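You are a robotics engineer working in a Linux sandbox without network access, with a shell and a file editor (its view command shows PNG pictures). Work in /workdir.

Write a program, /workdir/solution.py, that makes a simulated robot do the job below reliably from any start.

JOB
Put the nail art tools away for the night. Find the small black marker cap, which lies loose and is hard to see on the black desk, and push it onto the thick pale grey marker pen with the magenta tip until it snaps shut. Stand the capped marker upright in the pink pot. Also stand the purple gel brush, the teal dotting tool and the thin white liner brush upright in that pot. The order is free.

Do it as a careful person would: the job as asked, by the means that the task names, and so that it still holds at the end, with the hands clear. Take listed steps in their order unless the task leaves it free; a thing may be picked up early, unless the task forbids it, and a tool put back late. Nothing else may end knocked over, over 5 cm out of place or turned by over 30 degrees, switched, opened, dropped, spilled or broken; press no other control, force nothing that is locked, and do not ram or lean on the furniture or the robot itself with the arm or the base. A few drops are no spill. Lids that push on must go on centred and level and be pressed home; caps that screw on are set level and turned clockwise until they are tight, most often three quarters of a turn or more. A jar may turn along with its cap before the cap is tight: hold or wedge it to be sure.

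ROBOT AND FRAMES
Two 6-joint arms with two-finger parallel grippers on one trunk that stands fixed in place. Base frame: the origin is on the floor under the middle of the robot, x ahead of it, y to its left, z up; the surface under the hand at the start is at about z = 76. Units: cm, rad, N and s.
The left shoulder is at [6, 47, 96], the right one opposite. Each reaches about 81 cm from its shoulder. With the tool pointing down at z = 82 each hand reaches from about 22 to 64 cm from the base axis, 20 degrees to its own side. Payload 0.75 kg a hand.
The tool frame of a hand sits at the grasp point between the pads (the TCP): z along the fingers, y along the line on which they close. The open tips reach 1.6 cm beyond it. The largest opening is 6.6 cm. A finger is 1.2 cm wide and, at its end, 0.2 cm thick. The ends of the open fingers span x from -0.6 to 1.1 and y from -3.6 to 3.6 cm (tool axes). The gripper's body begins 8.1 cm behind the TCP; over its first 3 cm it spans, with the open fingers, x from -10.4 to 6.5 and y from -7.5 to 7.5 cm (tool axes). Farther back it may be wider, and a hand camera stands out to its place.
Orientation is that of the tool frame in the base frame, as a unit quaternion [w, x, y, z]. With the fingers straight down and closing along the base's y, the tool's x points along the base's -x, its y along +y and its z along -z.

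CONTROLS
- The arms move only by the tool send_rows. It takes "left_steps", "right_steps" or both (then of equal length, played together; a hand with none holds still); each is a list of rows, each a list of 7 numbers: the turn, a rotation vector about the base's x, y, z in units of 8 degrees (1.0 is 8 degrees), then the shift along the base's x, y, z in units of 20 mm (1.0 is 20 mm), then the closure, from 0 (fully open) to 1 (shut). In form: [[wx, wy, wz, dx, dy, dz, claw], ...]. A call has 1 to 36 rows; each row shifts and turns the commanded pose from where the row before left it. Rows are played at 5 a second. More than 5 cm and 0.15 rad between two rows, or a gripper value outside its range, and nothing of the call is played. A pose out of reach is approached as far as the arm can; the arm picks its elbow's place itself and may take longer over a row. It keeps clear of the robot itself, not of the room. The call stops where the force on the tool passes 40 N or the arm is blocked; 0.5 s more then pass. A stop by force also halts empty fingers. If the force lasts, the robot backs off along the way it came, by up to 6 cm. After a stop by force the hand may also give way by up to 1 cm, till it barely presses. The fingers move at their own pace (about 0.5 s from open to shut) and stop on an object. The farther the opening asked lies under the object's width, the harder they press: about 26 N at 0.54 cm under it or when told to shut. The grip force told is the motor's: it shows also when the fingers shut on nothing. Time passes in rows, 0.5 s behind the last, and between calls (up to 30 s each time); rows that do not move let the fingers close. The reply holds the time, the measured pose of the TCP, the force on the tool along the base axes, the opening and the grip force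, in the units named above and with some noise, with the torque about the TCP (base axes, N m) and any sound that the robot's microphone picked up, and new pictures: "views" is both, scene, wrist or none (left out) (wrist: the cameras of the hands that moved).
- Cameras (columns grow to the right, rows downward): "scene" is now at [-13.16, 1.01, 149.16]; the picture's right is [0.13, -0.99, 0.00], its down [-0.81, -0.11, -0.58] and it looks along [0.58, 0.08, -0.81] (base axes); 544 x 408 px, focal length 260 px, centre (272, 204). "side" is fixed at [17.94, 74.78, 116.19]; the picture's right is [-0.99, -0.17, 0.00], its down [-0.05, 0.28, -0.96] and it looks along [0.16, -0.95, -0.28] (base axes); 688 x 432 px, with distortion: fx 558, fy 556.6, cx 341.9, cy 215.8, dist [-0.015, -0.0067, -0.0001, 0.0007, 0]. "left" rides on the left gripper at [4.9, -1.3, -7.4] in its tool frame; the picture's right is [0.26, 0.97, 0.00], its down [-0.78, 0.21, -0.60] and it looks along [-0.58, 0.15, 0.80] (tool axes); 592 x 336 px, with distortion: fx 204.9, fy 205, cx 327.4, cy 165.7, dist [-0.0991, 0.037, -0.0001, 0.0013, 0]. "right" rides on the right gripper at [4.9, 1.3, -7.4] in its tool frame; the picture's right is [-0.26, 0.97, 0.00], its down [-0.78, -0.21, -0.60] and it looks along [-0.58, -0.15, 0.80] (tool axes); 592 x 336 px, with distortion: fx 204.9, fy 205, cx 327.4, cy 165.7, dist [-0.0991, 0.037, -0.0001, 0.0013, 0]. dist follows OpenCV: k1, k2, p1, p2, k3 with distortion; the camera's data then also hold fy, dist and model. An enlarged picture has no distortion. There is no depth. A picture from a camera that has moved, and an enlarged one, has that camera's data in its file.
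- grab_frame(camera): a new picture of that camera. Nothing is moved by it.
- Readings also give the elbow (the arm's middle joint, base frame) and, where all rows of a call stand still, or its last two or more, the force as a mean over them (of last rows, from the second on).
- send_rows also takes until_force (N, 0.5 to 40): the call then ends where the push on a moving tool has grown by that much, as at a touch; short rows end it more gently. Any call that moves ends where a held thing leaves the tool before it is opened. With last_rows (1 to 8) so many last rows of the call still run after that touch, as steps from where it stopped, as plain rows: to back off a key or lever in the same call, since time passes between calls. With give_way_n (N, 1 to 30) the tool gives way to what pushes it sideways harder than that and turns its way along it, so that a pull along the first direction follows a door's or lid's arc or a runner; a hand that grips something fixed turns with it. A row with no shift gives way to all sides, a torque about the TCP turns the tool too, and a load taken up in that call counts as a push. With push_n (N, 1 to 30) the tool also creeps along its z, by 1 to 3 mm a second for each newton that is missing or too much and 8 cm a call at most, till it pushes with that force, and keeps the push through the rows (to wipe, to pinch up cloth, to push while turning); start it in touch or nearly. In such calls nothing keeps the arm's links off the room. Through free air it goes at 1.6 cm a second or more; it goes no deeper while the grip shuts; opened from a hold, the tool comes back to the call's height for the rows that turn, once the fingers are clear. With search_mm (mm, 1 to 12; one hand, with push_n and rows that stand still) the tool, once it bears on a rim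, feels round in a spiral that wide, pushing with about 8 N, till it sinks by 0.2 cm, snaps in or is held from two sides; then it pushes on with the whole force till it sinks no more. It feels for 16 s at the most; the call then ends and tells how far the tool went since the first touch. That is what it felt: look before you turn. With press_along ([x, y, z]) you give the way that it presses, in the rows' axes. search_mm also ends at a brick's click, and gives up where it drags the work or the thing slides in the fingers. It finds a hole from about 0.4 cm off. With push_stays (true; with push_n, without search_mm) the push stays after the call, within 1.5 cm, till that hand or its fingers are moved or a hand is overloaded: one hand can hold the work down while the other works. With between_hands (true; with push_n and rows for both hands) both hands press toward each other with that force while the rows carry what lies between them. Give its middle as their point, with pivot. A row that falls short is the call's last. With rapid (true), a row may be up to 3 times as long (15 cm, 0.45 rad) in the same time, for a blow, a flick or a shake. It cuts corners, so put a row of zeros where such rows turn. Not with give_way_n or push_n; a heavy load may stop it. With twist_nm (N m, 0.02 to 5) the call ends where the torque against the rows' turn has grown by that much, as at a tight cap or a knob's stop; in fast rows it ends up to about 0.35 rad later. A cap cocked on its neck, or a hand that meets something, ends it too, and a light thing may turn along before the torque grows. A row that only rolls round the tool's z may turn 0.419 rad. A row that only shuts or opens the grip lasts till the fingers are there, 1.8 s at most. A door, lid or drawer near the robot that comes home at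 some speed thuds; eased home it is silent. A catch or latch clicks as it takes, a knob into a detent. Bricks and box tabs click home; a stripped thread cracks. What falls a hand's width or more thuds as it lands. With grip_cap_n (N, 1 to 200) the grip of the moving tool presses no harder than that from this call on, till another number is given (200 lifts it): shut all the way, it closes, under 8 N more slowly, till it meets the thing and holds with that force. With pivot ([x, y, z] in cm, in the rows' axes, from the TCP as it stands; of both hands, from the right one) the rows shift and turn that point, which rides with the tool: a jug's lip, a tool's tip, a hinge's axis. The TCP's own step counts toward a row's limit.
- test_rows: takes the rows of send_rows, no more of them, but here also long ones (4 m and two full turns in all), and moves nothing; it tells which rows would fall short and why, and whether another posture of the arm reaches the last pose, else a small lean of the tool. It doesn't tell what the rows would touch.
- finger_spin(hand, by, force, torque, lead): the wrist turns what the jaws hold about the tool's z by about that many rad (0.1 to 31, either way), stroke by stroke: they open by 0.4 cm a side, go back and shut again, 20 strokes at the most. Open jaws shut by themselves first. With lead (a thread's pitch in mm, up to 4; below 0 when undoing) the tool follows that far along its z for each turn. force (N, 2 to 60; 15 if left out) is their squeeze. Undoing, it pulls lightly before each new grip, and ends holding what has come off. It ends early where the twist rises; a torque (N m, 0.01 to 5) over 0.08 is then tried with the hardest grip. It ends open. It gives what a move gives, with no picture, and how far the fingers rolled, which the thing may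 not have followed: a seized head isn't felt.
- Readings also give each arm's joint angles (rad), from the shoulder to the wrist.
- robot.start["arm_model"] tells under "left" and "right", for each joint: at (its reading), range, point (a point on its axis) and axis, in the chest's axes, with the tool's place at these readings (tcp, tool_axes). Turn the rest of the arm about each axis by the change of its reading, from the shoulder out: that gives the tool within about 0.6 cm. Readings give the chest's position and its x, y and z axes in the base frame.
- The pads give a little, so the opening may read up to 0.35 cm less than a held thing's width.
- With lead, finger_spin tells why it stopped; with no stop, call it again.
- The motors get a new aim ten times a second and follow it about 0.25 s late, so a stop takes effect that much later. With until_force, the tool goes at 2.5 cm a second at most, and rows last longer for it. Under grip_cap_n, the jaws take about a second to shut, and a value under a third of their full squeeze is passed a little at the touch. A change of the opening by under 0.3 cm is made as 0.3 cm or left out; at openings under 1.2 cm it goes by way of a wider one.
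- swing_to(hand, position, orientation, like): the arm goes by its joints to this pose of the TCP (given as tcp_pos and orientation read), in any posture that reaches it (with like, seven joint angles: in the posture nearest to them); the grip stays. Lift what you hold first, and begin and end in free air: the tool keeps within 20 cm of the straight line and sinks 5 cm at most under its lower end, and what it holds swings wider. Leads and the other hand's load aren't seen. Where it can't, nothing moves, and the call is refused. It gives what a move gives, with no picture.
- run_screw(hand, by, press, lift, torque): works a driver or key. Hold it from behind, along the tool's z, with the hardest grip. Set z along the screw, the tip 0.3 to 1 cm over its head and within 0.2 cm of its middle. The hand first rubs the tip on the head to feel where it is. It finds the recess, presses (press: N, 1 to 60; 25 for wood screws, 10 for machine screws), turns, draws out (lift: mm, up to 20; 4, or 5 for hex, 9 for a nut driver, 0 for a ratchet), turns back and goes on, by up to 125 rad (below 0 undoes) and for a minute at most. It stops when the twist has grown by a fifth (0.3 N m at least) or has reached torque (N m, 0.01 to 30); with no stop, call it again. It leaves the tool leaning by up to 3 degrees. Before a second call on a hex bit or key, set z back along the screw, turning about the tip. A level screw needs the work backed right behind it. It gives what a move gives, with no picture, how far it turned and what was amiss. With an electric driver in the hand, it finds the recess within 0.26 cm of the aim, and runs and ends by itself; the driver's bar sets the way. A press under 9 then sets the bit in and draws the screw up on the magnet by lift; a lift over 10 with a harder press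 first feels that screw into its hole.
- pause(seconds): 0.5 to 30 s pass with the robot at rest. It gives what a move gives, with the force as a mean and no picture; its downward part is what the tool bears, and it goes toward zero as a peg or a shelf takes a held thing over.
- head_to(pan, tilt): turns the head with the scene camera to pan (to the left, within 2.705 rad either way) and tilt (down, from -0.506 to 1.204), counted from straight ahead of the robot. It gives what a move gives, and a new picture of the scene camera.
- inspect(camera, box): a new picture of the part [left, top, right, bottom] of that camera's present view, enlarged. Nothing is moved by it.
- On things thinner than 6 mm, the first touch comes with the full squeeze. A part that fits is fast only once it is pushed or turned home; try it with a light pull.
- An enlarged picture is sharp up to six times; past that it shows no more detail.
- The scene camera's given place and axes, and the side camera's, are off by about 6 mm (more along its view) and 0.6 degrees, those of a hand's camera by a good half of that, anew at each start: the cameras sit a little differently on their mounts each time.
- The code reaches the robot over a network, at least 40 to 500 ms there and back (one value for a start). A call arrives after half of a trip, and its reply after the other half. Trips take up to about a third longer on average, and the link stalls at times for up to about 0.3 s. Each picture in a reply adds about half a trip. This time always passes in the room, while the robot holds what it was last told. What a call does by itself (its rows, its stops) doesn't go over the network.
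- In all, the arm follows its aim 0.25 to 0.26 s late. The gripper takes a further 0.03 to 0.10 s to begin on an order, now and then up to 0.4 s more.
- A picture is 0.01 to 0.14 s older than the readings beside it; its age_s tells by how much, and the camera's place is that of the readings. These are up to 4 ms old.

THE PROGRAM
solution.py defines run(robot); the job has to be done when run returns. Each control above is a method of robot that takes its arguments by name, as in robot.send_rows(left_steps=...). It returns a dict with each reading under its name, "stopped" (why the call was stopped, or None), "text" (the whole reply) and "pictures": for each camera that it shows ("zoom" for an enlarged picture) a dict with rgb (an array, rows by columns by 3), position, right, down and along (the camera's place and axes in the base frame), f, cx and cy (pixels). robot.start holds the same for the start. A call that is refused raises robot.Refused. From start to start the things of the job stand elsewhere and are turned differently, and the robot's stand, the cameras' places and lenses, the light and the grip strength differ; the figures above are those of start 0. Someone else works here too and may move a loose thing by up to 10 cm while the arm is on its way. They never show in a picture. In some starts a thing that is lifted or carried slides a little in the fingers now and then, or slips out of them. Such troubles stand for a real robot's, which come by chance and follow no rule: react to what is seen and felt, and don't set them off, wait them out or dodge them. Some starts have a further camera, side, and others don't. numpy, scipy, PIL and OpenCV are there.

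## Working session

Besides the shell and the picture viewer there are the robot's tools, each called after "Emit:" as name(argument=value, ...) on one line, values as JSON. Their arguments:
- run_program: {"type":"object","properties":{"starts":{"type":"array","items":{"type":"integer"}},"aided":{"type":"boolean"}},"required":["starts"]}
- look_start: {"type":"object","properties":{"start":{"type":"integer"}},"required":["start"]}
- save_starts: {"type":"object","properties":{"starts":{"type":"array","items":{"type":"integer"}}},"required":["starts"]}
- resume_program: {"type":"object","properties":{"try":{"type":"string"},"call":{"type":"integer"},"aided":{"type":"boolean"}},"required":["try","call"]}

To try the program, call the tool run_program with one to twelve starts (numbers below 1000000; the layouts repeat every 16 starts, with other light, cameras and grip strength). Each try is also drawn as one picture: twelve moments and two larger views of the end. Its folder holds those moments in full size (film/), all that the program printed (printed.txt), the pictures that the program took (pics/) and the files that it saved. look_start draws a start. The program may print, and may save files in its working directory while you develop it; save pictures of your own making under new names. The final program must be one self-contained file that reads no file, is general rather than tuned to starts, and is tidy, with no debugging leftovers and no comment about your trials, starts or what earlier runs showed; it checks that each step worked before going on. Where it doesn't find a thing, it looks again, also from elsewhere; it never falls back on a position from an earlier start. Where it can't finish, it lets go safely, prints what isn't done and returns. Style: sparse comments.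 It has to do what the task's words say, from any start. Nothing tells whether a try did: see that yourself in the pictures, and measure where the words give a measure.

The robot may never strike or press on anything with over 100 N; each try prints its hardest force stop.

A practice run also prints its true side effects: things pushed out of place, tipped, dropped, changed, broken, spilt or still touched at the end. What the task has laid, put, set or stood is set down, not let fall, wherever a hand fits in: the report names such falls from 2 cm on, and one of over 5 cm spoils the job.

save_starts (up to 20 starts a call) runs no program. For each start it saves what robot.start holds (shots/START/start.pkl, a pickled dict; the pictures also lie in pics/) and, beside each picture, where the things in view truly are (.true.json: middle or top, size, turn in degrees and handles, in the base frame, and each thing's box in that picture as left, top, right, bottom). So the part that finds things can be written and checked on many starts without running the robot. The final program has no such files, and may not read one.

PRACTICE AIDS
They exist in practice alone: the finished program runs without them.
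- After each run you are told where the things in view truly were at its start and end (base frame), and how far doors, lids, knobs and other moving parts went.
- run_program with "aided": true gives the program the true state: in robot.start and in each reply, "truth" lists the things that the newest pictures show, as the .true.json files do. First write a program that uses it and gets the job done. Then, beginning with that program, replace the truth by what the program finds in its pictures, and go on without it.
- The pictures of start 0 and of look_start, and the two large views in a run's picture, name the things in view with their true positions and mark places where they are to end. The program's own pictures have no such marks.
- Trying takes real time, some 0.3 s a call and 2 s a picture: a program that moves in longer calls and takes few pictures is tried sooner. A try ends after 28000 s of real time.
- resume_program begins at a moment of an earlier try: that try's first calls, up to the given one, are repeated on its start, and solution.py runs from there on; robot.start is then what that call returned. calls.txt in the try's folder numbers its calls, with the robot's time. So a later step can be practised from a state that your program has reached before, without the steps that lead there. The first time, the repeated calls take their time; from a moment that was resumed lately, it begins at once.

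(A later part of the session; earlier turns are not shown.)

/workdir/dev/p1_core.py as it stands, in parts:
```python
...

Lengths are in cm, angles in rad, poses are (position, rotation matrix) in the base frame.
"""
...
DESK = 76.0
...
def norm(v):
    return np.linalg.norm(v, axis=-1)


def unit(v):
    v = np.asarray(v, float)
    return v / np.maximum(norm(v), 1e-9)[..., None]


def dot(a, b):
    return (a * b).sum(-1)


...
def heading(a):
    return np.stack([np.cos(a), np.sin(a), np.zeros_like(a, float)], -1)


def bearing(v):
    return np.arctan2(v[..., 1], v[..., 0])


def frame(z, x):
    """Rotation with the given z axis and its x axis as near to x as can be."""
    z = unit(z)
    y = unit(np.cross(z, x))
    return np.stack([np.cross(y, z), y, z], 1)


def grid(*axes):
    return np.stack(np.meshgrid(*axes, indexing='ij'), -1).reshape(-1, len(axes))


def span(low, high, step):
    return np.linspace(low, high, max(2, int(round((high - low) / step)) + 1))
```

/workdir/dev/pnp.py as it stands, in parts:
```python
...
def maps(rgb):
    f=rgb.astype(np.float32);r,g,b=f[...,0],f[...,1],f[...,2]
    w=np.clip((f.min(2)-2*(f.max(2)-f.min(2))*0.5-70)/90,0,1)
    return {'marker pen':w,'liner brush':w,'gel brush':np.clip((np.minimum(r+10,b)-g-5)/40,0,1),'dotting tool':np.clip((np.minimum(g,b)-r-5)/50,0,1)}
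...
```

Emit:
run_program(starts=[3,8,9,11,12], aided=true)

```text
start 3: the program ran to its end; ended at 192 s after 65 calls; force stops 0; side effects: none; picture: runs/006_start3/film.png
truly, at the start (base frame, cm): marker pen middle [39.1, -5.0, 76.6], turned -90.0 degrees; brush pot middle [54.2, 0.9, 79.8], turned 56.0 degrees; gel brush middle [30.9, 3.0, 76.4], turned -90.0 degrees; dotting tool middle [30.7, -19.0, 76.4], turned -90.0 degrees; liner brush middle [45.7, 7.0, 76.4], turned -90.0 degrees; marker cap middle [45.0, -18.0, 77.1], turned -90.0 degrees; gel polish box lid middle [61.4, -35.8, 77.9], turned to -0.0 degrees (shut 0.0, open 150.0); gel polish box middle [61.6, -35.7, 76.9], turned -72.0 degrees
truly, at the end (base frame, cm): marker pen middle [39.1, -5.0, 76.6], turned -90.0 degrees; brush pot middle [54.2, 0.9, 79.8], turned 56.0 degrees; gel brush middle [30.9, 3.0, 76.4], turned -90.0 degrees; dotting tool middle [30.7, -19.0, 76.4], turned -90.0 degrees; liner brush middle [45.7, 7.0, 76.4], turned -90.0 degrees; marker cap middle [45.0, -18.0, 77.1], turned -90.0 degrees; gel polish box lid middle [61.4, -35.8, 77.9], turned to -0.0 degrees (shut 0.0, open 150.0); gel polish box middle [61.6, -35.7, 76.9], turned -72.0 degrees; mixing cup middle [67.9, -33.9, 76.8], turned -90.0 degrees; jar lid middle [72.0, -15.0, 78.1], turned -90.0 degrees; glitter jar middle [72.0, -15.0, 77.1], turned -90.0 degrees; nail buffer middle [70.4, -35.1, 76.6], turned -86.0 degrees; nail buffer middle [70.8, -35.2, 77.9], turned -87.0 degrees; nail tip case lid middle [71.9, -8.0, 77.9], turned to -0.0 degrees (shut 0.0, open 115.0); false nail tip middle [72.4, -10.6, 76.4], turned 10.0 degrees; false nail tip middle [72.0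, -8.8, 76.4], turned 4.0 degrees
truly, parts that move: gel polish box lid turns from 0 (shut) to 150 (open) degrees: -0 at the start, -0 to -0 on the way, -0 at the end; nail tip case lid turns from 0 (shut) to 115 (open) degrees: -0 at the start, -0 to -0 on the way, -0 at the end
left 9 69 right 9 86

start 8: the program ran to its end; ended at 162 s after 61 calls; force stops 0; side effects: none; picture: runs/006_start8/film.png
truly, at the start (base frame, cm): marker pen middle [39.1, 10.0, 76.6], turned -90.0 degrees; brush pot middle [53.7, -3.5, 79.8], turned -113.0 degrees; gel brush middle [30.9, 18.0, 76.4], turned -90.0 degrees; dotting tool middle [30.7, -4.0, 76.4], turned -90.0 degrees; liner brush middle [45.7, 22.0, 76.4], turned -90.0 degrees; marker cap middle [45.0, -3.0, 77.1], turned -90.0 degrees; gel polish box lid middle [61.4, -20.8, 77.9], turned to -0.0 degrees (shut 0.0, open 150.0); gel polish box middle [61.6, -20.7, 76.9], turned -72.0 degrees; mixing cup middle [67.9, -18.8, 76.8], turned -90.0 degrees; nail buffer middle [70.8, -20.2, 77.9], turned -87.0 degrees
truly, at the end (base frame, cm): marker pen middle [39.1, 10.0, 76.6], turned -90.0 degrees; brush pot middle [53.7, -3.5, 79.8], turned -113.0 degrees; gel brush middle [30.9, 18.0, 76.4], turned -90.0 degrees; dotting tool middle [30.7, -4.0, 76.4], turned -90.0 degrees; liner brush middle [45.7, 22.0, 76.4], turned -90.0 degrees; gel polish bottle middle [54.5, -42.7, 78.0], turned -46.0 degrees; swatch stick middle [57.0, -42.9, 76.2], turned -64.0 degrees; brush cap middle [56.6, -48.6, 76.8], turned 16.0 degrees; gel polish box lid middle [61.4, -20.8, 77.9], turned to -0.0 degrees (shut 0.0, open 150.0); marker cap middle [45.0, -3.0, 77.1], turned -90.0 degrees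; gel polish box middle [61.6, -20.7, 76.9], turned -72.0 degrees
truly, parts that move: gel polish box lid turns from 0 (shut) to 150 (open) degrees: -0 at the start, -0 to -0 on the way, -0 at the end; nail tip case lid turns from 0 (shut) to 115 (open) degrees: -0 at the start, -0 to -0 on the way, -0 at the end
left 9 27 right 9 189

start 9: the program ran to its end; ended at 132 s after 58 calls; force stops 0; side effects: none; picture: runs/006_start9/film.png
truly, at the start (base frame, cm): marker pen middle [39.1, 5.0, 76.6], turned -90.0 degrees; brush pot middle [54.2, -5.2, 79.8], turned 176.0 degrees; gel brush middle [30.9, 13.0, 76.4], turned -90.0 degrees; dotting tool middle [30.7, -9.0, 76.4], turned -90.0 degrees; liner brush middle [45.7, 17.0, 76.4], turned -90.0 degrees; marker cap middle [45.0, -8.0, 77.1], turned -90.0 degrees
truly, at the end (base frame, cm): marker pen middle [39.1, 5.0, 76.6], turned -90.0 degrees; brush pot middle [54.2, -5.2, 79.8], turned 176.0 degrees; gel brush middle [30.9, 13.0, 76.4], turned -90.0 degrees; dotting tool middle [30.7, -9.0, 76.4], turned -90.0 degrees; liner brush middle [45.7, 17.0, 76.4], turned -90.0 degrees; gel polish bottle middle [54.5, -47.7, 78.0], turned -46.0 degrees; marker cap middle [45.0, -8.0, 77.1], turned -90.0 degrees; swatch stick middle [57.0, -47.9, 76.2], turned -64.0 degrees; gel polish box lid middle [61.4, -25.8, 77.9], turned to -0.0 degrees (shut 0.0, open 150.0); gel polish box middle [61.6, -25.7, 76.9], turned -72.0 degrees; brush cap middle [56.6, -53.6, 76.8], turned 16.0 degrees
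truly, parts that move: gel polish box lid turns from 0 (shut) to 150 (open) degrees: -0 at the start, -0 to -0 on the way, -0 at the end; nail tip case lid turns from 0 (shut) to 115 (open) degrees: -0 at the start, -0 to -0 on the way, -0 at the end
left 9 47 right 9 435

start 11: the program ran to its end; ended at 138 s after 59 calls; force stops 0; side effects: none; picture: runs/006_start11/film.png
truly, at the start (base frame, cm): marker pen middle [39.1, -5.0, 76.6], turned -90.0 degrees; brush pot middle [42.4, -11.9, 79.8], turned 163.0 degrees; gel brush middle [30.9, 3.0, 76.4], turned -90.0 degrees; dotting tool middle [30.7, -19.0, 76.4], turned -90.0 degrees; liner brush middle [45.7, 7.0, 76.4], turned -90.0 degrees; marker cap middle [45.0, -18.0, 77.1], turned -90.0 degrees; gel polish box lid middle [61.4, -35.8, 77.9], turned to -0.0 degrees (shut 0.0, open 150.0); gel polish box middle [61.6, -35.7, 76.9], turned -72.0 degrees; mixing cup middle [67.9, -33.8, 76.8], turned -90.0 degrees; nail buffer middle [70.8, -35.2, 77.9], turned -87.0 degrees; gel polish bottle middle [54.5, -57.7, 78.0], turned -46.0 degrees; nail buffer middle [70.4, -35.1, 76.6], turned -86.0 degrees; ten second key middle [75.1, -46.1, 85.1], slid to -0.0 (shut 0.0, open 0.2); swatch stick middle [57.0, -57.9, 76.2], turned -64.0 degrees; thirty second key middle [76.6, -47.9, 85.5], slid to -0.0 (shut 0.0, open 0.2); swatch stick middle [71.8, -44.3, 77.2], turned 19.0 degrees
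truly, at the end (base frame, cm): marker pen middle [39.1, -5.0, 76.6], turned -90.0 degrees; brush pot middle [42.4, -11.9, 79.8], turned 163.0 degrees; gel brush middle [30.9, 3.0, 76.4], turned -90.0 degrees; dotting tool middle [30.7, -19.0, 76.4], turned -90.0 degrees; liner brush middle [45.7, 7.0, 76.4], turned -90.0 degrees; marker cap middle [45.0, -18.0, 77.1], turned -90.0 degrees; gel polish box lid middle [61.4, -35.8, 77.9], turned to -0.0 degrees (shut 0.0, open 150.0); gel polish box middle [61.6, -35.7, 76.9], turned -72.0 degrees; mixing cup middle [67.9, -33.8, 76.8], turned -90.0 degrees; jar lid middle [72.0, -15.0, 78.1], turned -90.0 degrees; nail buffer middle [70.4, -35.1, 76.6], turned -86.0 degrees; nail buffer middle [70.8, -35.2, 77.9], turned -87.0 degrees; nail tip case lid middle [71.9, -8.0, 77.9], turned to -0.0 degrees (shut 0.0, open 115.0); false nail tip middle [72.4, -10.6, 76.4], turned 10.0 degrees; false nail tip middle [72.0, -8.8, 76.4], turned 4.0 degrees; nail tip case middle [72.0, -8.0, 76.9], turned -90.0 degrees
truly, parts that move: gel polish box lid turns from 0 (shut) to 150 (open) degrees: -0 at the start, -0 to -0 on the way, -0 at the end; ten second key slides from 0 (shut) to 2 (open) mm: -0 at the start, -0 to -0 on the way, -0 at the end; thirty second key slides from 0 (shut) to 2 (open) mm: -0 at the start, -0 to -0 on the way, -0 at the end; nail tip case lid turns from 0 (shut) to 115 (open) degrees: -0 at the start, -0 to -0 on the way, -0 at the end
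left 9 88 right 9 83

start 12: the program ran to its end; ended at 155 s after 62 calls; force stops 0; side effects: none; picture: runs/006_start12/film.png
truly, at the start (base frame, cm): marker pen middle [39.1, -5.0, 76.6], turned -90.0 degrees; brush pot middle [53.3, -2.7, 79.8], turned -164.0 degrees; gel brush middle [30.9, 3.0, 76.4], turned -90.0 degrees; dotting tool middle [30.7, -19.0, 76.4], turned -90.0 degrees; liner brush middle [45.7, 7.0, 76.4], turned -90.0 degrees; marker cap middle [45.0, -18.0, 77.1], turned -90.0 degrees; gel polish box lid middle [61.4, -35.8, 77.9], turned to -0.0 degrees (shut 0.0, open 150.0); gel polish box middle [61.6, -35.7, 76.9], turned -72.0 degrees; mixing cup middle [67.9, -33.9, 76.8], turned -90.0 degrees; jar lid middle [72.0, -15.0, 78.1], turned -90.0 degrees; nail tip case lid middle [71.9, -8.0, 77.9], turned to -0.0 degrees (shut 0.0, open 115.0); nail buffer middle [70.8, -35.2, 77.9], turned -87.0 degrees; nail buffer middle [70.4, -35.1, 76.6], turned -86.0 degrees; false nail tip middle [72.4, -10.6, 76.4], turned 10.0 degrees; false nail tip middle [72.0, -8.8, 76.4], turned 4.0 degrees; nail tip case middle [72.0, -8.0, 76.9], turned -90.0 degrees
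truly, at the end (base frame, cm): marker pen middle [39.1, -5.0, 76.6], turned -90.0 degrees; brush pot middle [53.3, -2.7, 79.8], turned -164.0 degrees; gel brush middle [30.9, 3.0, 76.4], turned -90.0 degrees; dotting tool middle [30.7, -19.0, 76.4], turned -90.0 degrees; liner brush middle [45.7, 7.0, 76.4], turned -90.0 degrees; marker cap middle [45.0, -18.0, 77.1], turned -90.0 degrees; gel polish box lid middle [61.4, -35.8, 77.9], turned to -0.0 degrees (shut 0.0, open 150.0); gel polish box middle [61.6, -35.7, 76.9], turned -72.0 degrees; mixing cup middle [67.9, -33.9, 76.8], turned -90.0 degrees; jar lid middle [72.0, -15.0, 78.1], turned -90.0 degrees; nail buffer middle [70.4, -35.1, 76.6], turned -86.0 degrees; nail buffer middle [70.8, -35.2, 77.9], turned -87.0 degrees; nail tip case lid middle [71.9, -8.0, 77.9], turned to -0.0 degrees (shut 0.0, open 115.0); false nail tip middle [72.4, -10.6, 76.4], turned 10.0 degrees; false nail tip middle [72.0, -8.8, 76.4], turned 4.0 degrees; nail tip case middle [72.0, -8.0, 76.9], turned -90.0 degrees
truly, parts that move: gel polish box lid turns from 0 (shut) to 150 (open) degrees: -0 at the start, -0 to -0 on the way, -0 at the end; nail tip case lid turns from 0 (shut) to 115 (open) degrees: -0 at the start, -0 to -0 on the way, -0 at the end
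left 9 58 right 9 63
```

```bash
cd /workdir
cat > /tmp/t.py <<'E'
import pickle,glob,cv2,numpy as np
rows=[]
for d in ['006_start3','006_start8','006_start11','005_start7']:
    L=pickle.load(open(f'/workdir/runs/{d}/log.pkl','rb'))
    g=lambda t:[e['r']['pictures']['zoom']['rgb'] for e in L if e['tag']==t]
    ims=g('survey:scene')+g('tile:scene')[:1]+(g('cal:left')[:1])+(g('cap:right')[1:2] or g('cal:left')[2:3])
    rows.append(np.hstack([cv2.resize(i,(int(i.shape[1]*255/i.shape[0]),255),interpolation=cv2.INTER_AREA) for i in ims]))
w=min(r.shape[1] for r in rows)
cv2.imwrite('/workdir/v/a.png',np.vstack([r[:,:w] for r in rows])[...,::-1])
E
timeout 100 python3 /tmp/t.py
```

```text
(no output)
```

View /workdir/v/a.png

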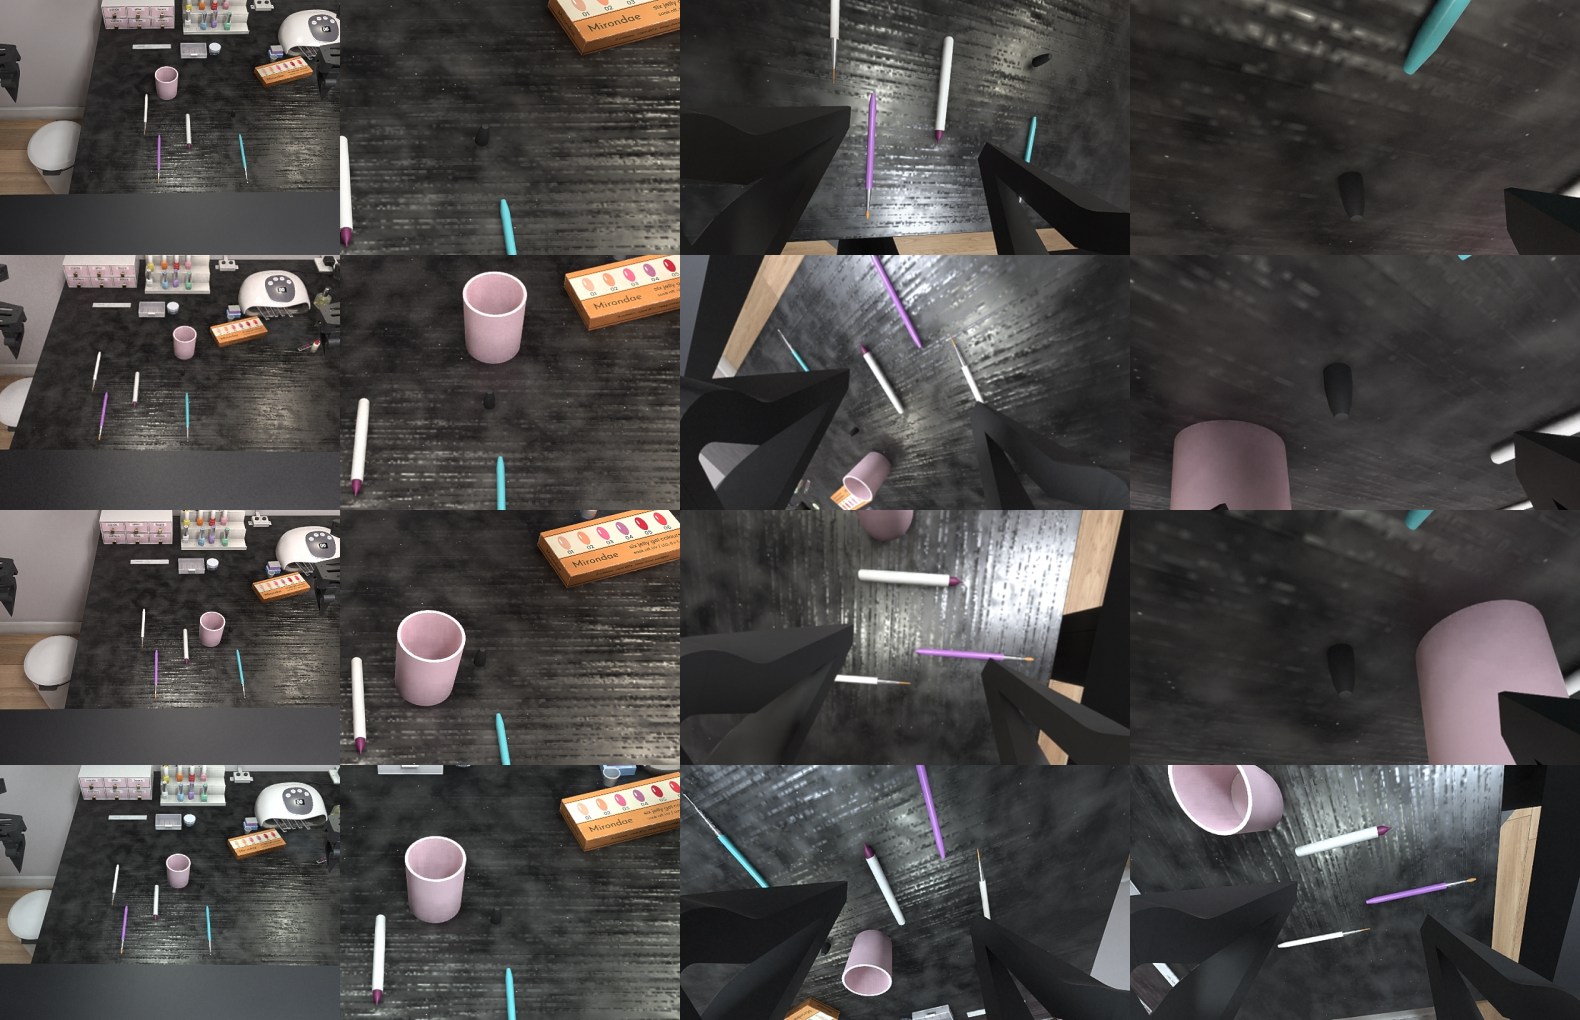

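```bash
cd /workdir
cat > dev/p2_vision.py <<'E'
# ---------------------------------------------------------------- things

class Thing:
    """A solid of revolution: radius over the distance from its base, and where it was last seen."""

    def __init__(self, name, colour, profile, length=None, tip=None):
        self.name, self.colour, self.tip = name, colour, tip
        self.profile = np.array(profile, float)
        self.body = self.profile[-1, 0]
        self.length = length or self.body
        self.radius = self.profile[:, 1].max()
        self.is_rod = self.length > 10
        self.base = self.axis = None
        self.state = 'loose'

    @property
    def pose(self):
        return self.base, self.axis

    @pose.setter
    def pose(self, pose):
        self.base, self.axis = pose

    def at(self, s):
        return self.base + np.multiply.outer(s, self.axis)

    def lying(self, x):
        """Poses on the desk from the middle's x, y and the heading."""
        axis = heading(x[..., 2])
        return x * [1, 1, 0] + Z * (DESK + self.radius) - axis * self.body / 2, axis

    def standing(self, x):
        base = x[..., :1] * X + x[..., 1:2] * Y + Z * DESK
        return base, base * 0 + Z

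    def on_desk(self):
        """The way it rests on the desk, and the numbers that say where."""
        if abs(self.axis[2]) > 0.7:
            return self.standing, self.base[:2]
        return self.lying, np.r_[self.at(self.body / 2)[:2], bearing(self.axis)]


def make_things():
    handle = [(0, 0.2), (1.2, 0.4), (10.5, 0.4)]
    return {thing.name: thing for thing in (
        Thing('marker', 'white', [(0, 0.4), (0.3, 0.59), (10.1, 0.6)], 11.8, 'magenta'),
        Thing('gel brush', 'purple', handle, 14.2, 'tan'),
        Thing('dotting tool', 'teal', handle, 14.5),
        Thing('liner brush', 'white', handle, 14.6, 'tan'),
        Thing('cap', 'black', [(0, 0.61), (0.8, 0.61), (1.65, 0.47), (2.2, 0.3)]),
        Thing('pot', 'pink', [(0, 3.05), (7.5, 3.3)]))}


POT_FLOOR, POT_FLOOR_RADIUS, POT_MOUTH_RADIUS = 0.7, 2.7, 2.9
FINGER_END, FINGER_BACK, FINGER_FRONT = 1.6, -0.15, 0.87
FINGER_MIDDLE = (FINGER_BACK + FINGER_FRONT) / 2
FULL_OPENING = 6.6


def finger_section(side, opening, z):
    """Corners (inner back, inner front, outer front, outer back) of a finger at tool height z."""
    d = FINGER_END - z
    back, front = FINGER_BACK - 0.4 * d, FINGER_FRONT + 0.215 * d
    inner, outer = side * (opening / 2 + 0.078 * d), side * (opening / 2 + 0.19 + 0.47 * d)
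    return np.array([[back, inner, z], [front, inner, z], [front, outer, z], [back, outer, z]])


# ---------------------------------------------------------------- pictures

HUES = {'purple': (283, 24, 0.42), 'teal': (183, 32, 0.45), 'magenta': (320, 22, 0.5),
        'tan': (32, 18, 0.45), 'pink': (338, 36, 0.17)}


class View:
    """An undistorted picture, placed by the present calibration of the camera that took it."""

    def __init__(self, picture, camera, opening=None):
        self.rgb = picture['rgb'].astype(np.float32) * camera.balance
        self.f, self.centre = picture['f'], np.array([picture['cx'], picture['cy']])
        self.size = np.array(self.rgb.shape[1::-1])
        self.camera, self.opening = camera, opening
        self.reading = camera.reading(picture)
        self.maps = {}
        self.place()

    def place(self, error=None):
        self.eye, self.axes = self.camera.placed(self.reading, error)

    def project(self, points):
        local = (points - self.eye) @ self.axes
        return self.centre + self.f * local[..., :2] / np.maximum(local[..., 2:], 0.5)

    def scale(self, point):
        """Pixels to the centimetre at a point."""
        return self.f / max((point - self.eye) @ self.axes[:, 2], 0.5)

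    def signal(self, colour):
        """A map that is higher on things of this colour than around them."""
        if colour not in self.maps:
            rgb = cv2.GaussianBlur(self.rgb, (0, 0), 0.8)
            high, low = rgb.max(2), rgb.min(2)
            if colour == 'clear':
                value = self.clear_of_fingers()
            elif colour == 'black':
                value = -2.5 * np.log(rgb.mean(2) + 8)
            elif colour == 'white':
                value = np.log(np.maximum(2 * low - high, 0) + 25)
            else:
                hue, width, saturation = HUES[colour]
                off = (cv2.cvtColor(rgb, cv2.COLOR_RGB2HSV)[..., 0] - hue + 180) % 360 - 180
                value = np.minimum((high - low) / (high + 45) / saturation, 1) * np.clip(2 - 1.5 * abs(off) / width, 0, 1)
                value *= np.clip((high - 25) / 45, 0, 1)
            self.maps[colour] = value.astype(np.float32)
        return self.maps[colour]

    def clear_of_fingers(self):
        mask = np.ones(self.rgb.shape[:2], np.uint8)
        if self.opening is not None:
            position, rotation = self.camera.pose(self.reading)
            for side in (-1, 1):
                root = finger_section(side, self.opening, -3.6)
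                knuckle = root * [0, 1, 0] + [[-2.8, 0, -6], [3.1, 0, -5], [3.1, 0, -5], [-2.8, 0, -6]]
                for end in (finger_section(side, self.opening, FINGER_END), knuckle):
                    hull = cv2.convexHull(self.project(position + np.r_[root, end] @ rotation.T).astype(np.int32))
                    cv2.fillConvexPoly(mask, hull, 0)
                    cv2.polylines(mask, [hull], True, 0, int(self.f * self.camera.doubt / 5) + 2)
        return mask

    def sample(self, colour, pixels):
        at = np.moveaxis(pixels[..., ::-1] - 0.5, -1, 0)
        return ndimage.map_coordinates(self.signal(colour), at, order=1, mode='constant' if colour == 'clear' else 'nearest')

    def value(self, colour, points):
        return self.sample(colour, self.project(points))

    def shows(self, points):
        return self.value('clear', points) > 0.5


def white_balance(rgb):
    """Gains that make the mostly grey room of a wide picture neutral."""
    rgb = cv2.blur(rgb.astype(np.float32), (5, 5)).reshape(-1, 3)
    rgb = rgb[(rgb.mean(1) > 25) & (rgb.max(1) < 235)]
    if len(rgb) < 500:
        return np.ones(3, np.float32)
    return np.clip(1 / np.median(rgb / rgb.mean(1, keepdims=True), 0), 0.75, 1.3).astype(np.float32)


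# ---------------------------------------------------------------- finding things

def rod_score(view, rod, base, axis):
    """How well each pose puts the rod on a bar of its colour and width, with the right tip: (sum, weight)."""
    base, axis = base[:, None], axis[:, None]
    side = unit(np.cross(axis, base + axis * 5 - view.eye))

    def value(colour, s, across=0.0):
        return view.value(colour, base + axis * np.array(s)[:, None] + side * across)

    def bar(colour, s, inner, outer):
        inside = np.minimum(value(colour, s, inner), value(colour, s, -inner))
        return inside - np.maximum(value(colour, s, outer), value(colour, s, -outer))

    r, end = rod.radius, rod.body
    along = list(np.linspace(1.2, end - 0.5, 9))
    parts = [(along, bar(rod.colour, along, r * 0.5, r + 0.22)),
             ([-0.3], value(rod.colour, [0.4]) - value(rod.colour, [-0.45]))]
    if rod.name != 'marker':
        parts.append(([end + 0.9, end + 1.9], 1.5 * bar('white', [end + 0.9, end + 1.9], 0.05, 0.55)))
        if rod.colour != 'white':
            parts.append(([end + 0.3], value(rod.colour, [end - 0.5]) - value(rod.colour, [end + 0.5])))
        if rod.tip:
            parts.append(([13.5, 13.9], 2 * bar(rod.tip, [13.5, 13.9], 0, 0.5)))
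    elif rod.tip == 'magenta':
        parts.append(([end + 0.4, end + 0.7, end + 1], 1.5 * bar(rod.tip, [end + 0.4, end + 0.7, end + 1], 0.1, 0.8)))
    else:
        parts.append(([end + 0.3], value('white', [end - 0.5]) - value('white', [end + 0.5])))
        parts.append(([end + 0.8, end + 1.5], bar('black', [end + 0.8, end + 1.5], 0.2, 0.8)))
    stations = np.concatenate([s for s, _ in parts])
    points = base + axis * stations[:, None]
    seen = view.shows(points)
    if rod.state == 'potted':
        seen &= points[..., 2] > DESK + 6
    scores = np.clip(np.concatenate([v for _, v in parts], 1), -0.2, 0.8) / 0.8
    return (scores * seen).sum(1), seen.sum(1)


def blob_score(view, thing, base, axis):
    """How well each pose puts the outline of a squat thing on an edge of its colour: (sum, weight)."""
    s, r = thing.profile.T
    count, step = 20, max(0.09, 1.6 / view.scale(base[0])) * (2 if thing.radius > 2 else 1)
    sight = unit(base - view.eye)
    side = unit(np.cross(axis, sight) + 1e-6)
    rise = np.cross(sight, side)
    slant, flat = dot(axis, rise)[:, None, None], abs(dot(axis, sight))[:, None, None]
    angle = np.arange(count) * 2 * np.pi / count
    u, v = np.cos(angle)[None, :, None], np.sin(angle)[None, :, None]
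    width = np.sqrt(u ** 2 + (v * flat) ** 2) + 1e-6
    ring = (s * slant * v + r * width).argmax(2)[..., None]
    across, up = r[ring] * u / width, s[ring] * slant + r[ring] * v * flat ** 2 / width
    depth = s[ring] * dot(axis, sight)[:, None, None]
    side, rise = side[:, None], rise[:, None]
    edge = base[:, None] + across * side + up * rise + depth * sight[:, None]
    out = u * side + v * rise
    flank = [0, count // 2]
    edge = np.concatenate([edge] + [edge[:, flank] + axis[:, None] * thing.body * k * (1 - 2 * (ring[:, flank] > 1 - len(s) % 4 // 2))
                                    for k in (0.15, 0.3)], 1)
    out = np.concatenate([out] + [out[:, flank]] * 2, 1)
    inner, outer = view.value(thing.colour, edge - out * step), view.value(thing.colour, edge + out * step)
    middle = view.value(thing.colour, base[:, None] + axis[:, None] * (thing.body * np.array([0.25, 0.45, 0.65]))[:, None])
    scores = np.minimum(inner, middle.min(1, keepdims=True) + 0.15) - outer
    seen = view.shows(edge + out * step)
    return (np.clip(scores, -0.3, 0.5) / 0.5 * seen).sum(1), seen.sum(1)


def match(thing, views, poses):
    """Score of each pose, 1 at best; poses that are mostly hidden score low."""
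    base, axis = np.broadcast_arrays(*(np.atleast_2d(p) for p in poses))
    scorer = rod_score if thing.is_rod else blob_score
    total, weight = np.sum([scorer(view, thing, base, axis) for view in views], 0)
    return total / (weight + 2 * len(views))


def climb(score, start, spread, rounds=6, count=90):
    """Random search with a shrinking spread for the best score near a start."""
    rng = np.random.default_rng(0)
    best, spread = np.array(start, float), np.array(spread, float)
    for k in range(rounds):
        trials = best + rng.normal(size=(count, len(best))) * spread * 0.62 ** k
        trials[0] = best
        scores = score(trials)
        best = trials[scores.argmax()]
    return best, scores.max()


def search(thing, views, family, trials, spread, keep=4):
    """The best distinct poses of a family, as (score, numbers), the best first."""
    def score(x):
        return match(thing, views, family(x))

    if not len(trials):
        return []
    scores = np.concatenate([score(part) for part in np.array_split(trials, len(trials) // 4000 + 1)])
    found = []
    for _ in range(keep):
        start = trials[scores.argmax()]
        x, value = climb(score, start, spread)
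        found.append((value, x))
        scores[norm((trials - start) / spread) < 6] = -9
    return sorted(found, key=lambda item: -item[0])


def desk_trials(thing, view, points, lying):
    """Poses worth trying on the desk, at those of the points that look like the thing."""
    points = np.c_[points, np.full(len(points), DESK + (thing.radius if lying else thing.body * 0.4))]
    points = points[view.shows(points)]
    ring = heading(np.arange(8) * np.pi / 4) * (thing.radius + 0.8) * (2 if thing.radius > 2 else 1)
    around = np.sort(view.value(thing.colour, points[:, None] + ring), 1)
    contrast = view.value(thing.colour, points) - around[:, 4 if thing.is_rod else 5]
    best = np.argsort(-contrast)[:700]
    points = points[best[contrast[best] > 0.15], :2]
    if not lying:
        return points
    angles = np.arange(0, 2 * np.pi, np.pi / (45 if thing.is_rod else 8))
    return np.c_[np.repeat(points, len(angles), 0), np.tile(angles, len(points))]


# ---------------------------------------------------------------- measuring things

def outline(view, thing, pose, count=44):
    """Points on the silhouette as (distance along the axis, offset from it), and their image normals."""
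    base, axis = pose
    spokes = heading(np.arange(32) * np.pi / 16) @ frame(axis, view.eye - base + 1e-4).T
    s = np.repeat(thing.profile[:, 0], 32)
    offsets = np.concatenate([spokes * r for r in thing.profile[:, 1]])
    pixels = view.project(base + np.outer(s, axis) + offsets)
    hull = cv2.convexHull(pixels.astype(np.float32), returnPoints=False)[:, 0]
    after = np.roll(hull, -1)
    sides = pixels[after] - pixels[hull]
    weights = norm(sides) + 0.25 * norm(sides).mean()
    run = (np.arange(count) + 0.5) / count * weights.sum()
    k = np.searchsorted(np.cumsum(weights), run)
    t = 1 - (np.cumsum(weights)[k] - run) / weights[k]
    s = s[hull[k]] * (1 - t) + s[after[k]] * t
    offsets = offsets[hull[k]] * (1 - t[:, None]) + offsets[after[k]] * t[:, None]
    normals = unit(sides[k, ::-1] * [1, -1])
    return s, offsets, normals * np.sign(dot(normals, pixels[hull[k]] - pixels[hull].mean(0)))[:, None]


def find_edges(view, colour, pixels, normals, reach, least, either_way=False):
    """Where the signal falls most along each normal, and which of these edges are clear."""
    steps = np.arange(-np.ceil(reach) - 3, np.ceil(reach) + 3.1, 0.5)
    lines = pixels[:, None] + steps[:, None] * normals[:, None]
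    along = normals[:, None, ::-1] * [1, -1]
    profile = np.mean([view.sample(colour, lines + along * d) for d in (-1.5, 0, 1.5)], 0)
    fall = -ndimage.gaussian_filter1d(profile, 2, axis=1, order=1, mode='nearest') * 7
    if either_way:
        fall = abs(fall)
    k = (fall * (1 - 0.4 * (steps / steps[-1]) ** 2))[:, 4:-4].argmax(1) + 4
    rows = np.arange(len(k))
    before, peak, after = fall[rows, k - 1], fall[rows, k], fall[rows, k + 1]
    shift = steps[k] + 0.5 * np.clip((after - before) / np.maximum(4 * peak - 2 * before - 2 * after, 1e-6), -1, 1)
    return pixels + shift[:, None] * normals, (peak > least) & (k > 4) & (k < len(steps) - 5)


class Edges:
    """Edges of one thing as measured in one view."""

    def __init__(self, view, thing, pose, reach):
        self.view, self.thing = view, thing
        base, axis = pose
        middle = base + axis * thing.body / 2
        reach = max(reach * view.scale(middle), 1.5)
        self.noise = 0.35 + 0.012 * view.scale(middle)
        s, offsets, normals = outline(view, thing, pose)
        groups = [(thing.colour, s, offsets, normals)]
        if thing.is_rod:
            keep = s < thing.body - 0.15
            groups = [(thing.colour, s[keep], offsets[keep], normals[keep])] + self.tip_edges(pose)
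        parts = []
        for colour, s, offsets, normals in groups:
            pixels = view.project(base + np.outer(s, axis) + offsets)
            found, clear = find_edges(view, colour, pixels, normals, reach, 0.12)
            shown = (view.sample('clear', pixels) > 0.5) & (view.sample('clear', found + 3 * normals) > 0.5)
            parts.append((s, offsets, normals, found, clear & shown, shown))
        s, offsets, normals, found, clear, shown = (np.concatenate(p) for p in zip(*parts))
        self.s, self.offsets, self.normals, self.pixels = s[clear], offsets[clear], normals[clear], found[clear]
        self.expected = shown.sum()

    def tip_edges(self, pose):
        """The seam at the end of a rod's body and the flanks of the marker's neck."""
        (base, axis), thing, view = pose, self.thing, self.view
        seam = base + axis * thing.body
        facing, side, _ = frame(axis, view.eye - seam).T
        forward = unit(view.project(seam + axis * 0.1) - view.project(seam))
        fan = np.array([-0.45, -0.15, 0.15, 0.45])[:, None]
        arc, at_seam = facing * np.cos(fan) + side * np.sin(fan), np.full(4, thing.body)
        if thing.tip != 'magenta':
            plain = thing.colour == 'white' and thing.tip == 'tan'
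            return [] if plain else [(thing.colour, at_seam, arc * thing.radius, np.tile(forward, (4, 1)))]
        hidden = (view.eye - seam) @ axis < 0
        across = forward[::-1] * [1, -1]
        across *= np.sign(across @ (view.project(seam + side * 0.1) - view.project(seam)))
        signs = np.array([1, -1] * 3)[:, None]
        s, r = np.repeat([0.35, 0.6, 1.5], 2), np.repeat([0.46, 0.46, 0.09], 2)[:, None]
        return [('magenta', at_seam, arc * (0.6 if hidden else 0.46), np.tile(-forward, (4, 1))),
                ('magenta', thing.body + s, signs * side * r, signs * across)]

    def misfit(self, pose):
        points = pose[0] + np.outer(self.s, pose[1]) + self.offsets
        return dot(self.view.project(points) - self.pixels, self.normals) / self.noise

    def agreeing(self, pose):
        return int((abs(self.misfit(pose)) < 2.5).sum())


def soften(misfit):
    """Residuals whose squares make a cost that all but ignores outliers."""
    return np.sign(misfit) * 1.5 * np.sqrt(np.log1p((misfit / 1.5) ** 2))


def fit(thing, views, family, start, spread, reaches=(0.25, 0.12, 0.07)):
    """Refine a pose of a family on the edges in the views: its numbers, and the share of edges that agree."""
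    start, spread = np.array(start, float), np.array(spread, float)
    z = np.zeros(len(start))
    for reach in reaches:
        edges = [Edges(view, thing, family(start + z * spread), reach) for view in views]

        def residuals(z):
            pose = family(start + z * spread)
            return np.concatenate([soften(e.misfit(pose) * min(1, 0.1 / reach)) for e in edges] + [z])

        z = least_squares(residuals, z, max_nfev=20).x
    x = start + z * spread
    return x, sum(e.agreeing(family(x)) for e in edges) / (sum(e.expected for e in edges) + 3)


E
cat > dev/t_detect.py <<'E'
import pickle,glob,sys,time
exec(open('/workdir/dev/p1_core.py').read()+open('/workdir/dev/p2_vision.py').read())
np.set_printoptions(precision=2,suppress=True,linewidth=200)
class Cam:
    doubt=.4
    def reading(s,p): return p['position'],np.stack([p['right'],p['down'],p['along']],1)
    def placed(s,r,e=None): return r
N={'marker':'marker pen','cap':'marker cap','pot':'brush pot'}
for d in sorted(glob.glob('/workdir/runs/00[56]_start*/log.pkl')):
    try: L=pickle.load(open(d,'rb'))
    except Exception: continue
    g=lambda t:[e['r']['pictures']['zoom'] for e in L if e['tag']==t]
    if not g('survey:scene'): continue
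    T={t['name']:t for t in L[0]['r']['truth']};c=Cam();c.balance=white_balance([e for e in L if e['tag']=='head'][0]['r']['pictures']['scene']['rgb'])
    v=View(g('survey:scene')[0],c);o=d.split('/')[-2][2:]+' ';t0=time.time();off=None
    for n,th in make_things().items():
        vs=[v] if n!='cap' else [View(p,c) for p in g('tile:scene')]
        stp=.15 if n=='cap' else .3
        pts=grid(span(21,66,stp),span(-42,42,stp));fam=th.lying if th.is_rod else th.standing;F=[]
        for w in vs:
            F+=[(s,x,w) for s,x in search(th,[w],fam,desk_trials(th,w,pts,th.is_rod),np.array([.3,.3,.04]) if th.is_rod else np.array([.2,.2])*(3 if n=='pot' else 1))]
        F.sort(key=lambda f:-f[0]);s,x,w=F[0]
        x,q=fit(th,[w],fam,x,[.5,.5,.05][:len(x)]);b,a=fam(x)
        e=(b+a*th.length/2)[:2]-T[N.get(n,n)]['centre'][:2]
        if off is None: off=e
        oth=[f[0] for f in F if norm(f[1][:2]-x[:2])>4]
        flip=[f[0] for f in F if th.is_rod and norm(f[1][:2]-x[:2])<=4 and np.cos(f[1][2]-x[2])<0]
        o+=f"{n[:3]} {s:.2f}/{max(oth+[0]):.2f}"+(f"f{max(flip):.2f}" if flip else '')+f" q{q:.2f} e{norm(e-off):.1f}{'' if a[0]<-.99 or a[2]>.9 else ' FLIP'}| "
    print(o,off,round(time.time()-t0,1))
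E
timeout 500 python3 dev/t_detect.py
```

```text
5_start1 mar 0.87/0.67f0.67 q0.92 e0.0| gel 0.62/0.00f0.39 q0.59 e0.2| dot 0.59/0.00f0.47 q0.60 e0.1| lin 0.87/0.00f0.69 q0.93 e0.2| cap 0.78/0.65 q0.64 e15.4| pot 0.92/0.06 q0.57 e0.3|  [ 0.25 -0.46] 2.0
5_start10 mar 0.86/0.67f0.67 q0.90 e0.0| gel 0.61/0.00f0.38 q0.64 e0.1| dot 0.59/0.00f0.46 q0.60 e0.2| lin 0.87/0.00f0.69 q0.93 e0.3| cap 0.79/0.77 q0.45 e16.8| pot 0.92/0.37 q0.62 e0.1|  [ 0.48 -0.28] 2.0
5_start12 mar 0.87/0.67f0.67 q0.84 e0.0| gel 0.62/0.00f0.42 q0.70 e0.5| dot 0.63/0.00f0.50 q0.58 e0.6| lin 0.85/0.00f0.68 q0.93 e0.5| cap 0.83/0.72 q0.57 e15.3| pot 0.92/0.04 q0.74 e0.1|  [ 0.19 -1.04] 1.9
5_start13 mar 0.87/0.67 q0.82 e0.0| gel 0.59/0.00f0.38 q0.56 e0.4| dot 0.59/0.00f0.47 q0.60 e0.6| lin 0.86/0.00f0.70 q0.93 e0.5| cap 0.81/0.70 q0.67 e5.5| pot 0.92/0.04 q0.74 e0.5|  [ 0.34 -0.5 ] 2.0
5_start14 mar 0.87/0.67f0.67 q0.92 e0.0| gel 0.60/0.00f0.40 q0.73 e0.1| dot 0.61/0.00f0.46 q0.60 e0.2| lin 0.87/0.00f0.68 q0.93 e0.1| cap 0.76/0.65 q0.43 e16.8| pot 0.91/0.07 q0.66 e0.3|  [ 0.29 -0.34] 2.0
5_start4 mar 0.87/0.67f0.67 q0.92 e0.0| gel 0.65/0.00f0.43 q0.91 e0.1| dot 0.63/0.00f0.51 q0.71 e0.4| lin 0.87/0.00f0.69 q0.93 e0.1| cap 0.77/0.68 q0.74 e16.9| pot 0.92/0.05 q0.51 e0.4|  [0.42 0.2 ] 2.0
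5_start7 mar 0.87/0.67 q0.90 e0.0| gel 0.60/0.00f0.37 q0.55 e0.3| dot 0.56/0.00f0.44 q0.51 e0.1| lin 0.88/0.00f0.72 q0.93 e0.2| cap 0.69/0.58 q0.55 e13.3| pot 0.92/0.03 q0.66 e0.3|  [-0.85 -0.93] 2.0
5_start8 mar 0.87/0.67 q0.90 e0.0| gel 0.60/0.00f0.36 q0.51 e0.2| dot 0.58/0.00f0.46 q0.56 e0.0| lin 0.88/0.00f0.72 q0.93 e0.3| cap 0.60/0.60 q0.74 e0.1| pot 0.91/0.05 q0.68 e0.5|  [ 0.1  -0.51] 2.0
5_start9 mar 0.87/0.67f0.67 q0.90 e0.0| gel 0.62/0.00f0.39 q0.66 e0.1| dot 0.58/0.00f0.45 q0.56 e0.1| lin 0.88/0.00f0.69 q0.93 e0.3| cap 0.71/0.63 q0.55 e13.3| pot 0.92/0.04 q0.74 e0.2|  [ 0.44 -0.7 ] 2.0
6_start11 mar 0.87/0.67f0.67 q0.90 e0.0| gel 0.60/0.00f0.41 q0.73 e0.1| dot 0.61/0.00f0.49 q0.64 e0.3| lin 0.86/0.54f0.68 q0.93 e0.2| cap 0.78/0.77 q0.51 e16.8| pot 0.86/0.10 q0.57 e0.3|  [-0.4   0.81] 1.9
6_start12 mar 0.86/0.67f0.67 q0.82 e0.0| gel 0.62/0.00f0.42 q0.73 e0.5| dot 0.63/0.00f0.49 q0.58 e0.6| lin 0.85/0.00f0.69 q0.93 e0.5| cap 0.83/0.63 q0.66 e15.3| pot 0.92/0.03 q0.79 e0.1|  [ 0.2  -1.04] 2.0
6_start3 mar 0.87/0.67 q0.82 e0.0| gel 0.61/0.00f0.40 q0.68 e0.3| dot 0.61/0.00f0.49 q0.56 e0.3| lin 0.87/0.00f0.69 q0.93 e0.3| cap 0.80/0.73 q0.64 e17.8| pot 0.92/0.36 q0.72 e0.1|  [1.4  0.07] 2.0
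6_start8 mar 0.87/0.67 q0.90 e0.0| gel 0.60/0.00f0.36 q0.51 e0.2| dot 0.58/0.00f0.46 q0.56 e0.0| lin 0.88/0.00f0.72 q0.93 e0.3| cap 0.60/0.60 q0.74 e0.1| pot 0.91/0.05 q0.68 e0.5|  [ 0.1  -0.51] 2.0
6_start9 mar 0.87/0.67f0.67 q0.90 e0.0| gel 0.61/0.00f0.39 q0.61 e0.1| dot 0.58/0.00f0.46 q0.53 e0.1| lin 0.88/0.00f0.70 q0.93 e0.3| cap 0.70/0.64 q0.62 e13.3| pot 0.92/0.00 q0.77 e0.2|  [ 0.45 -0.69] 2.2
```

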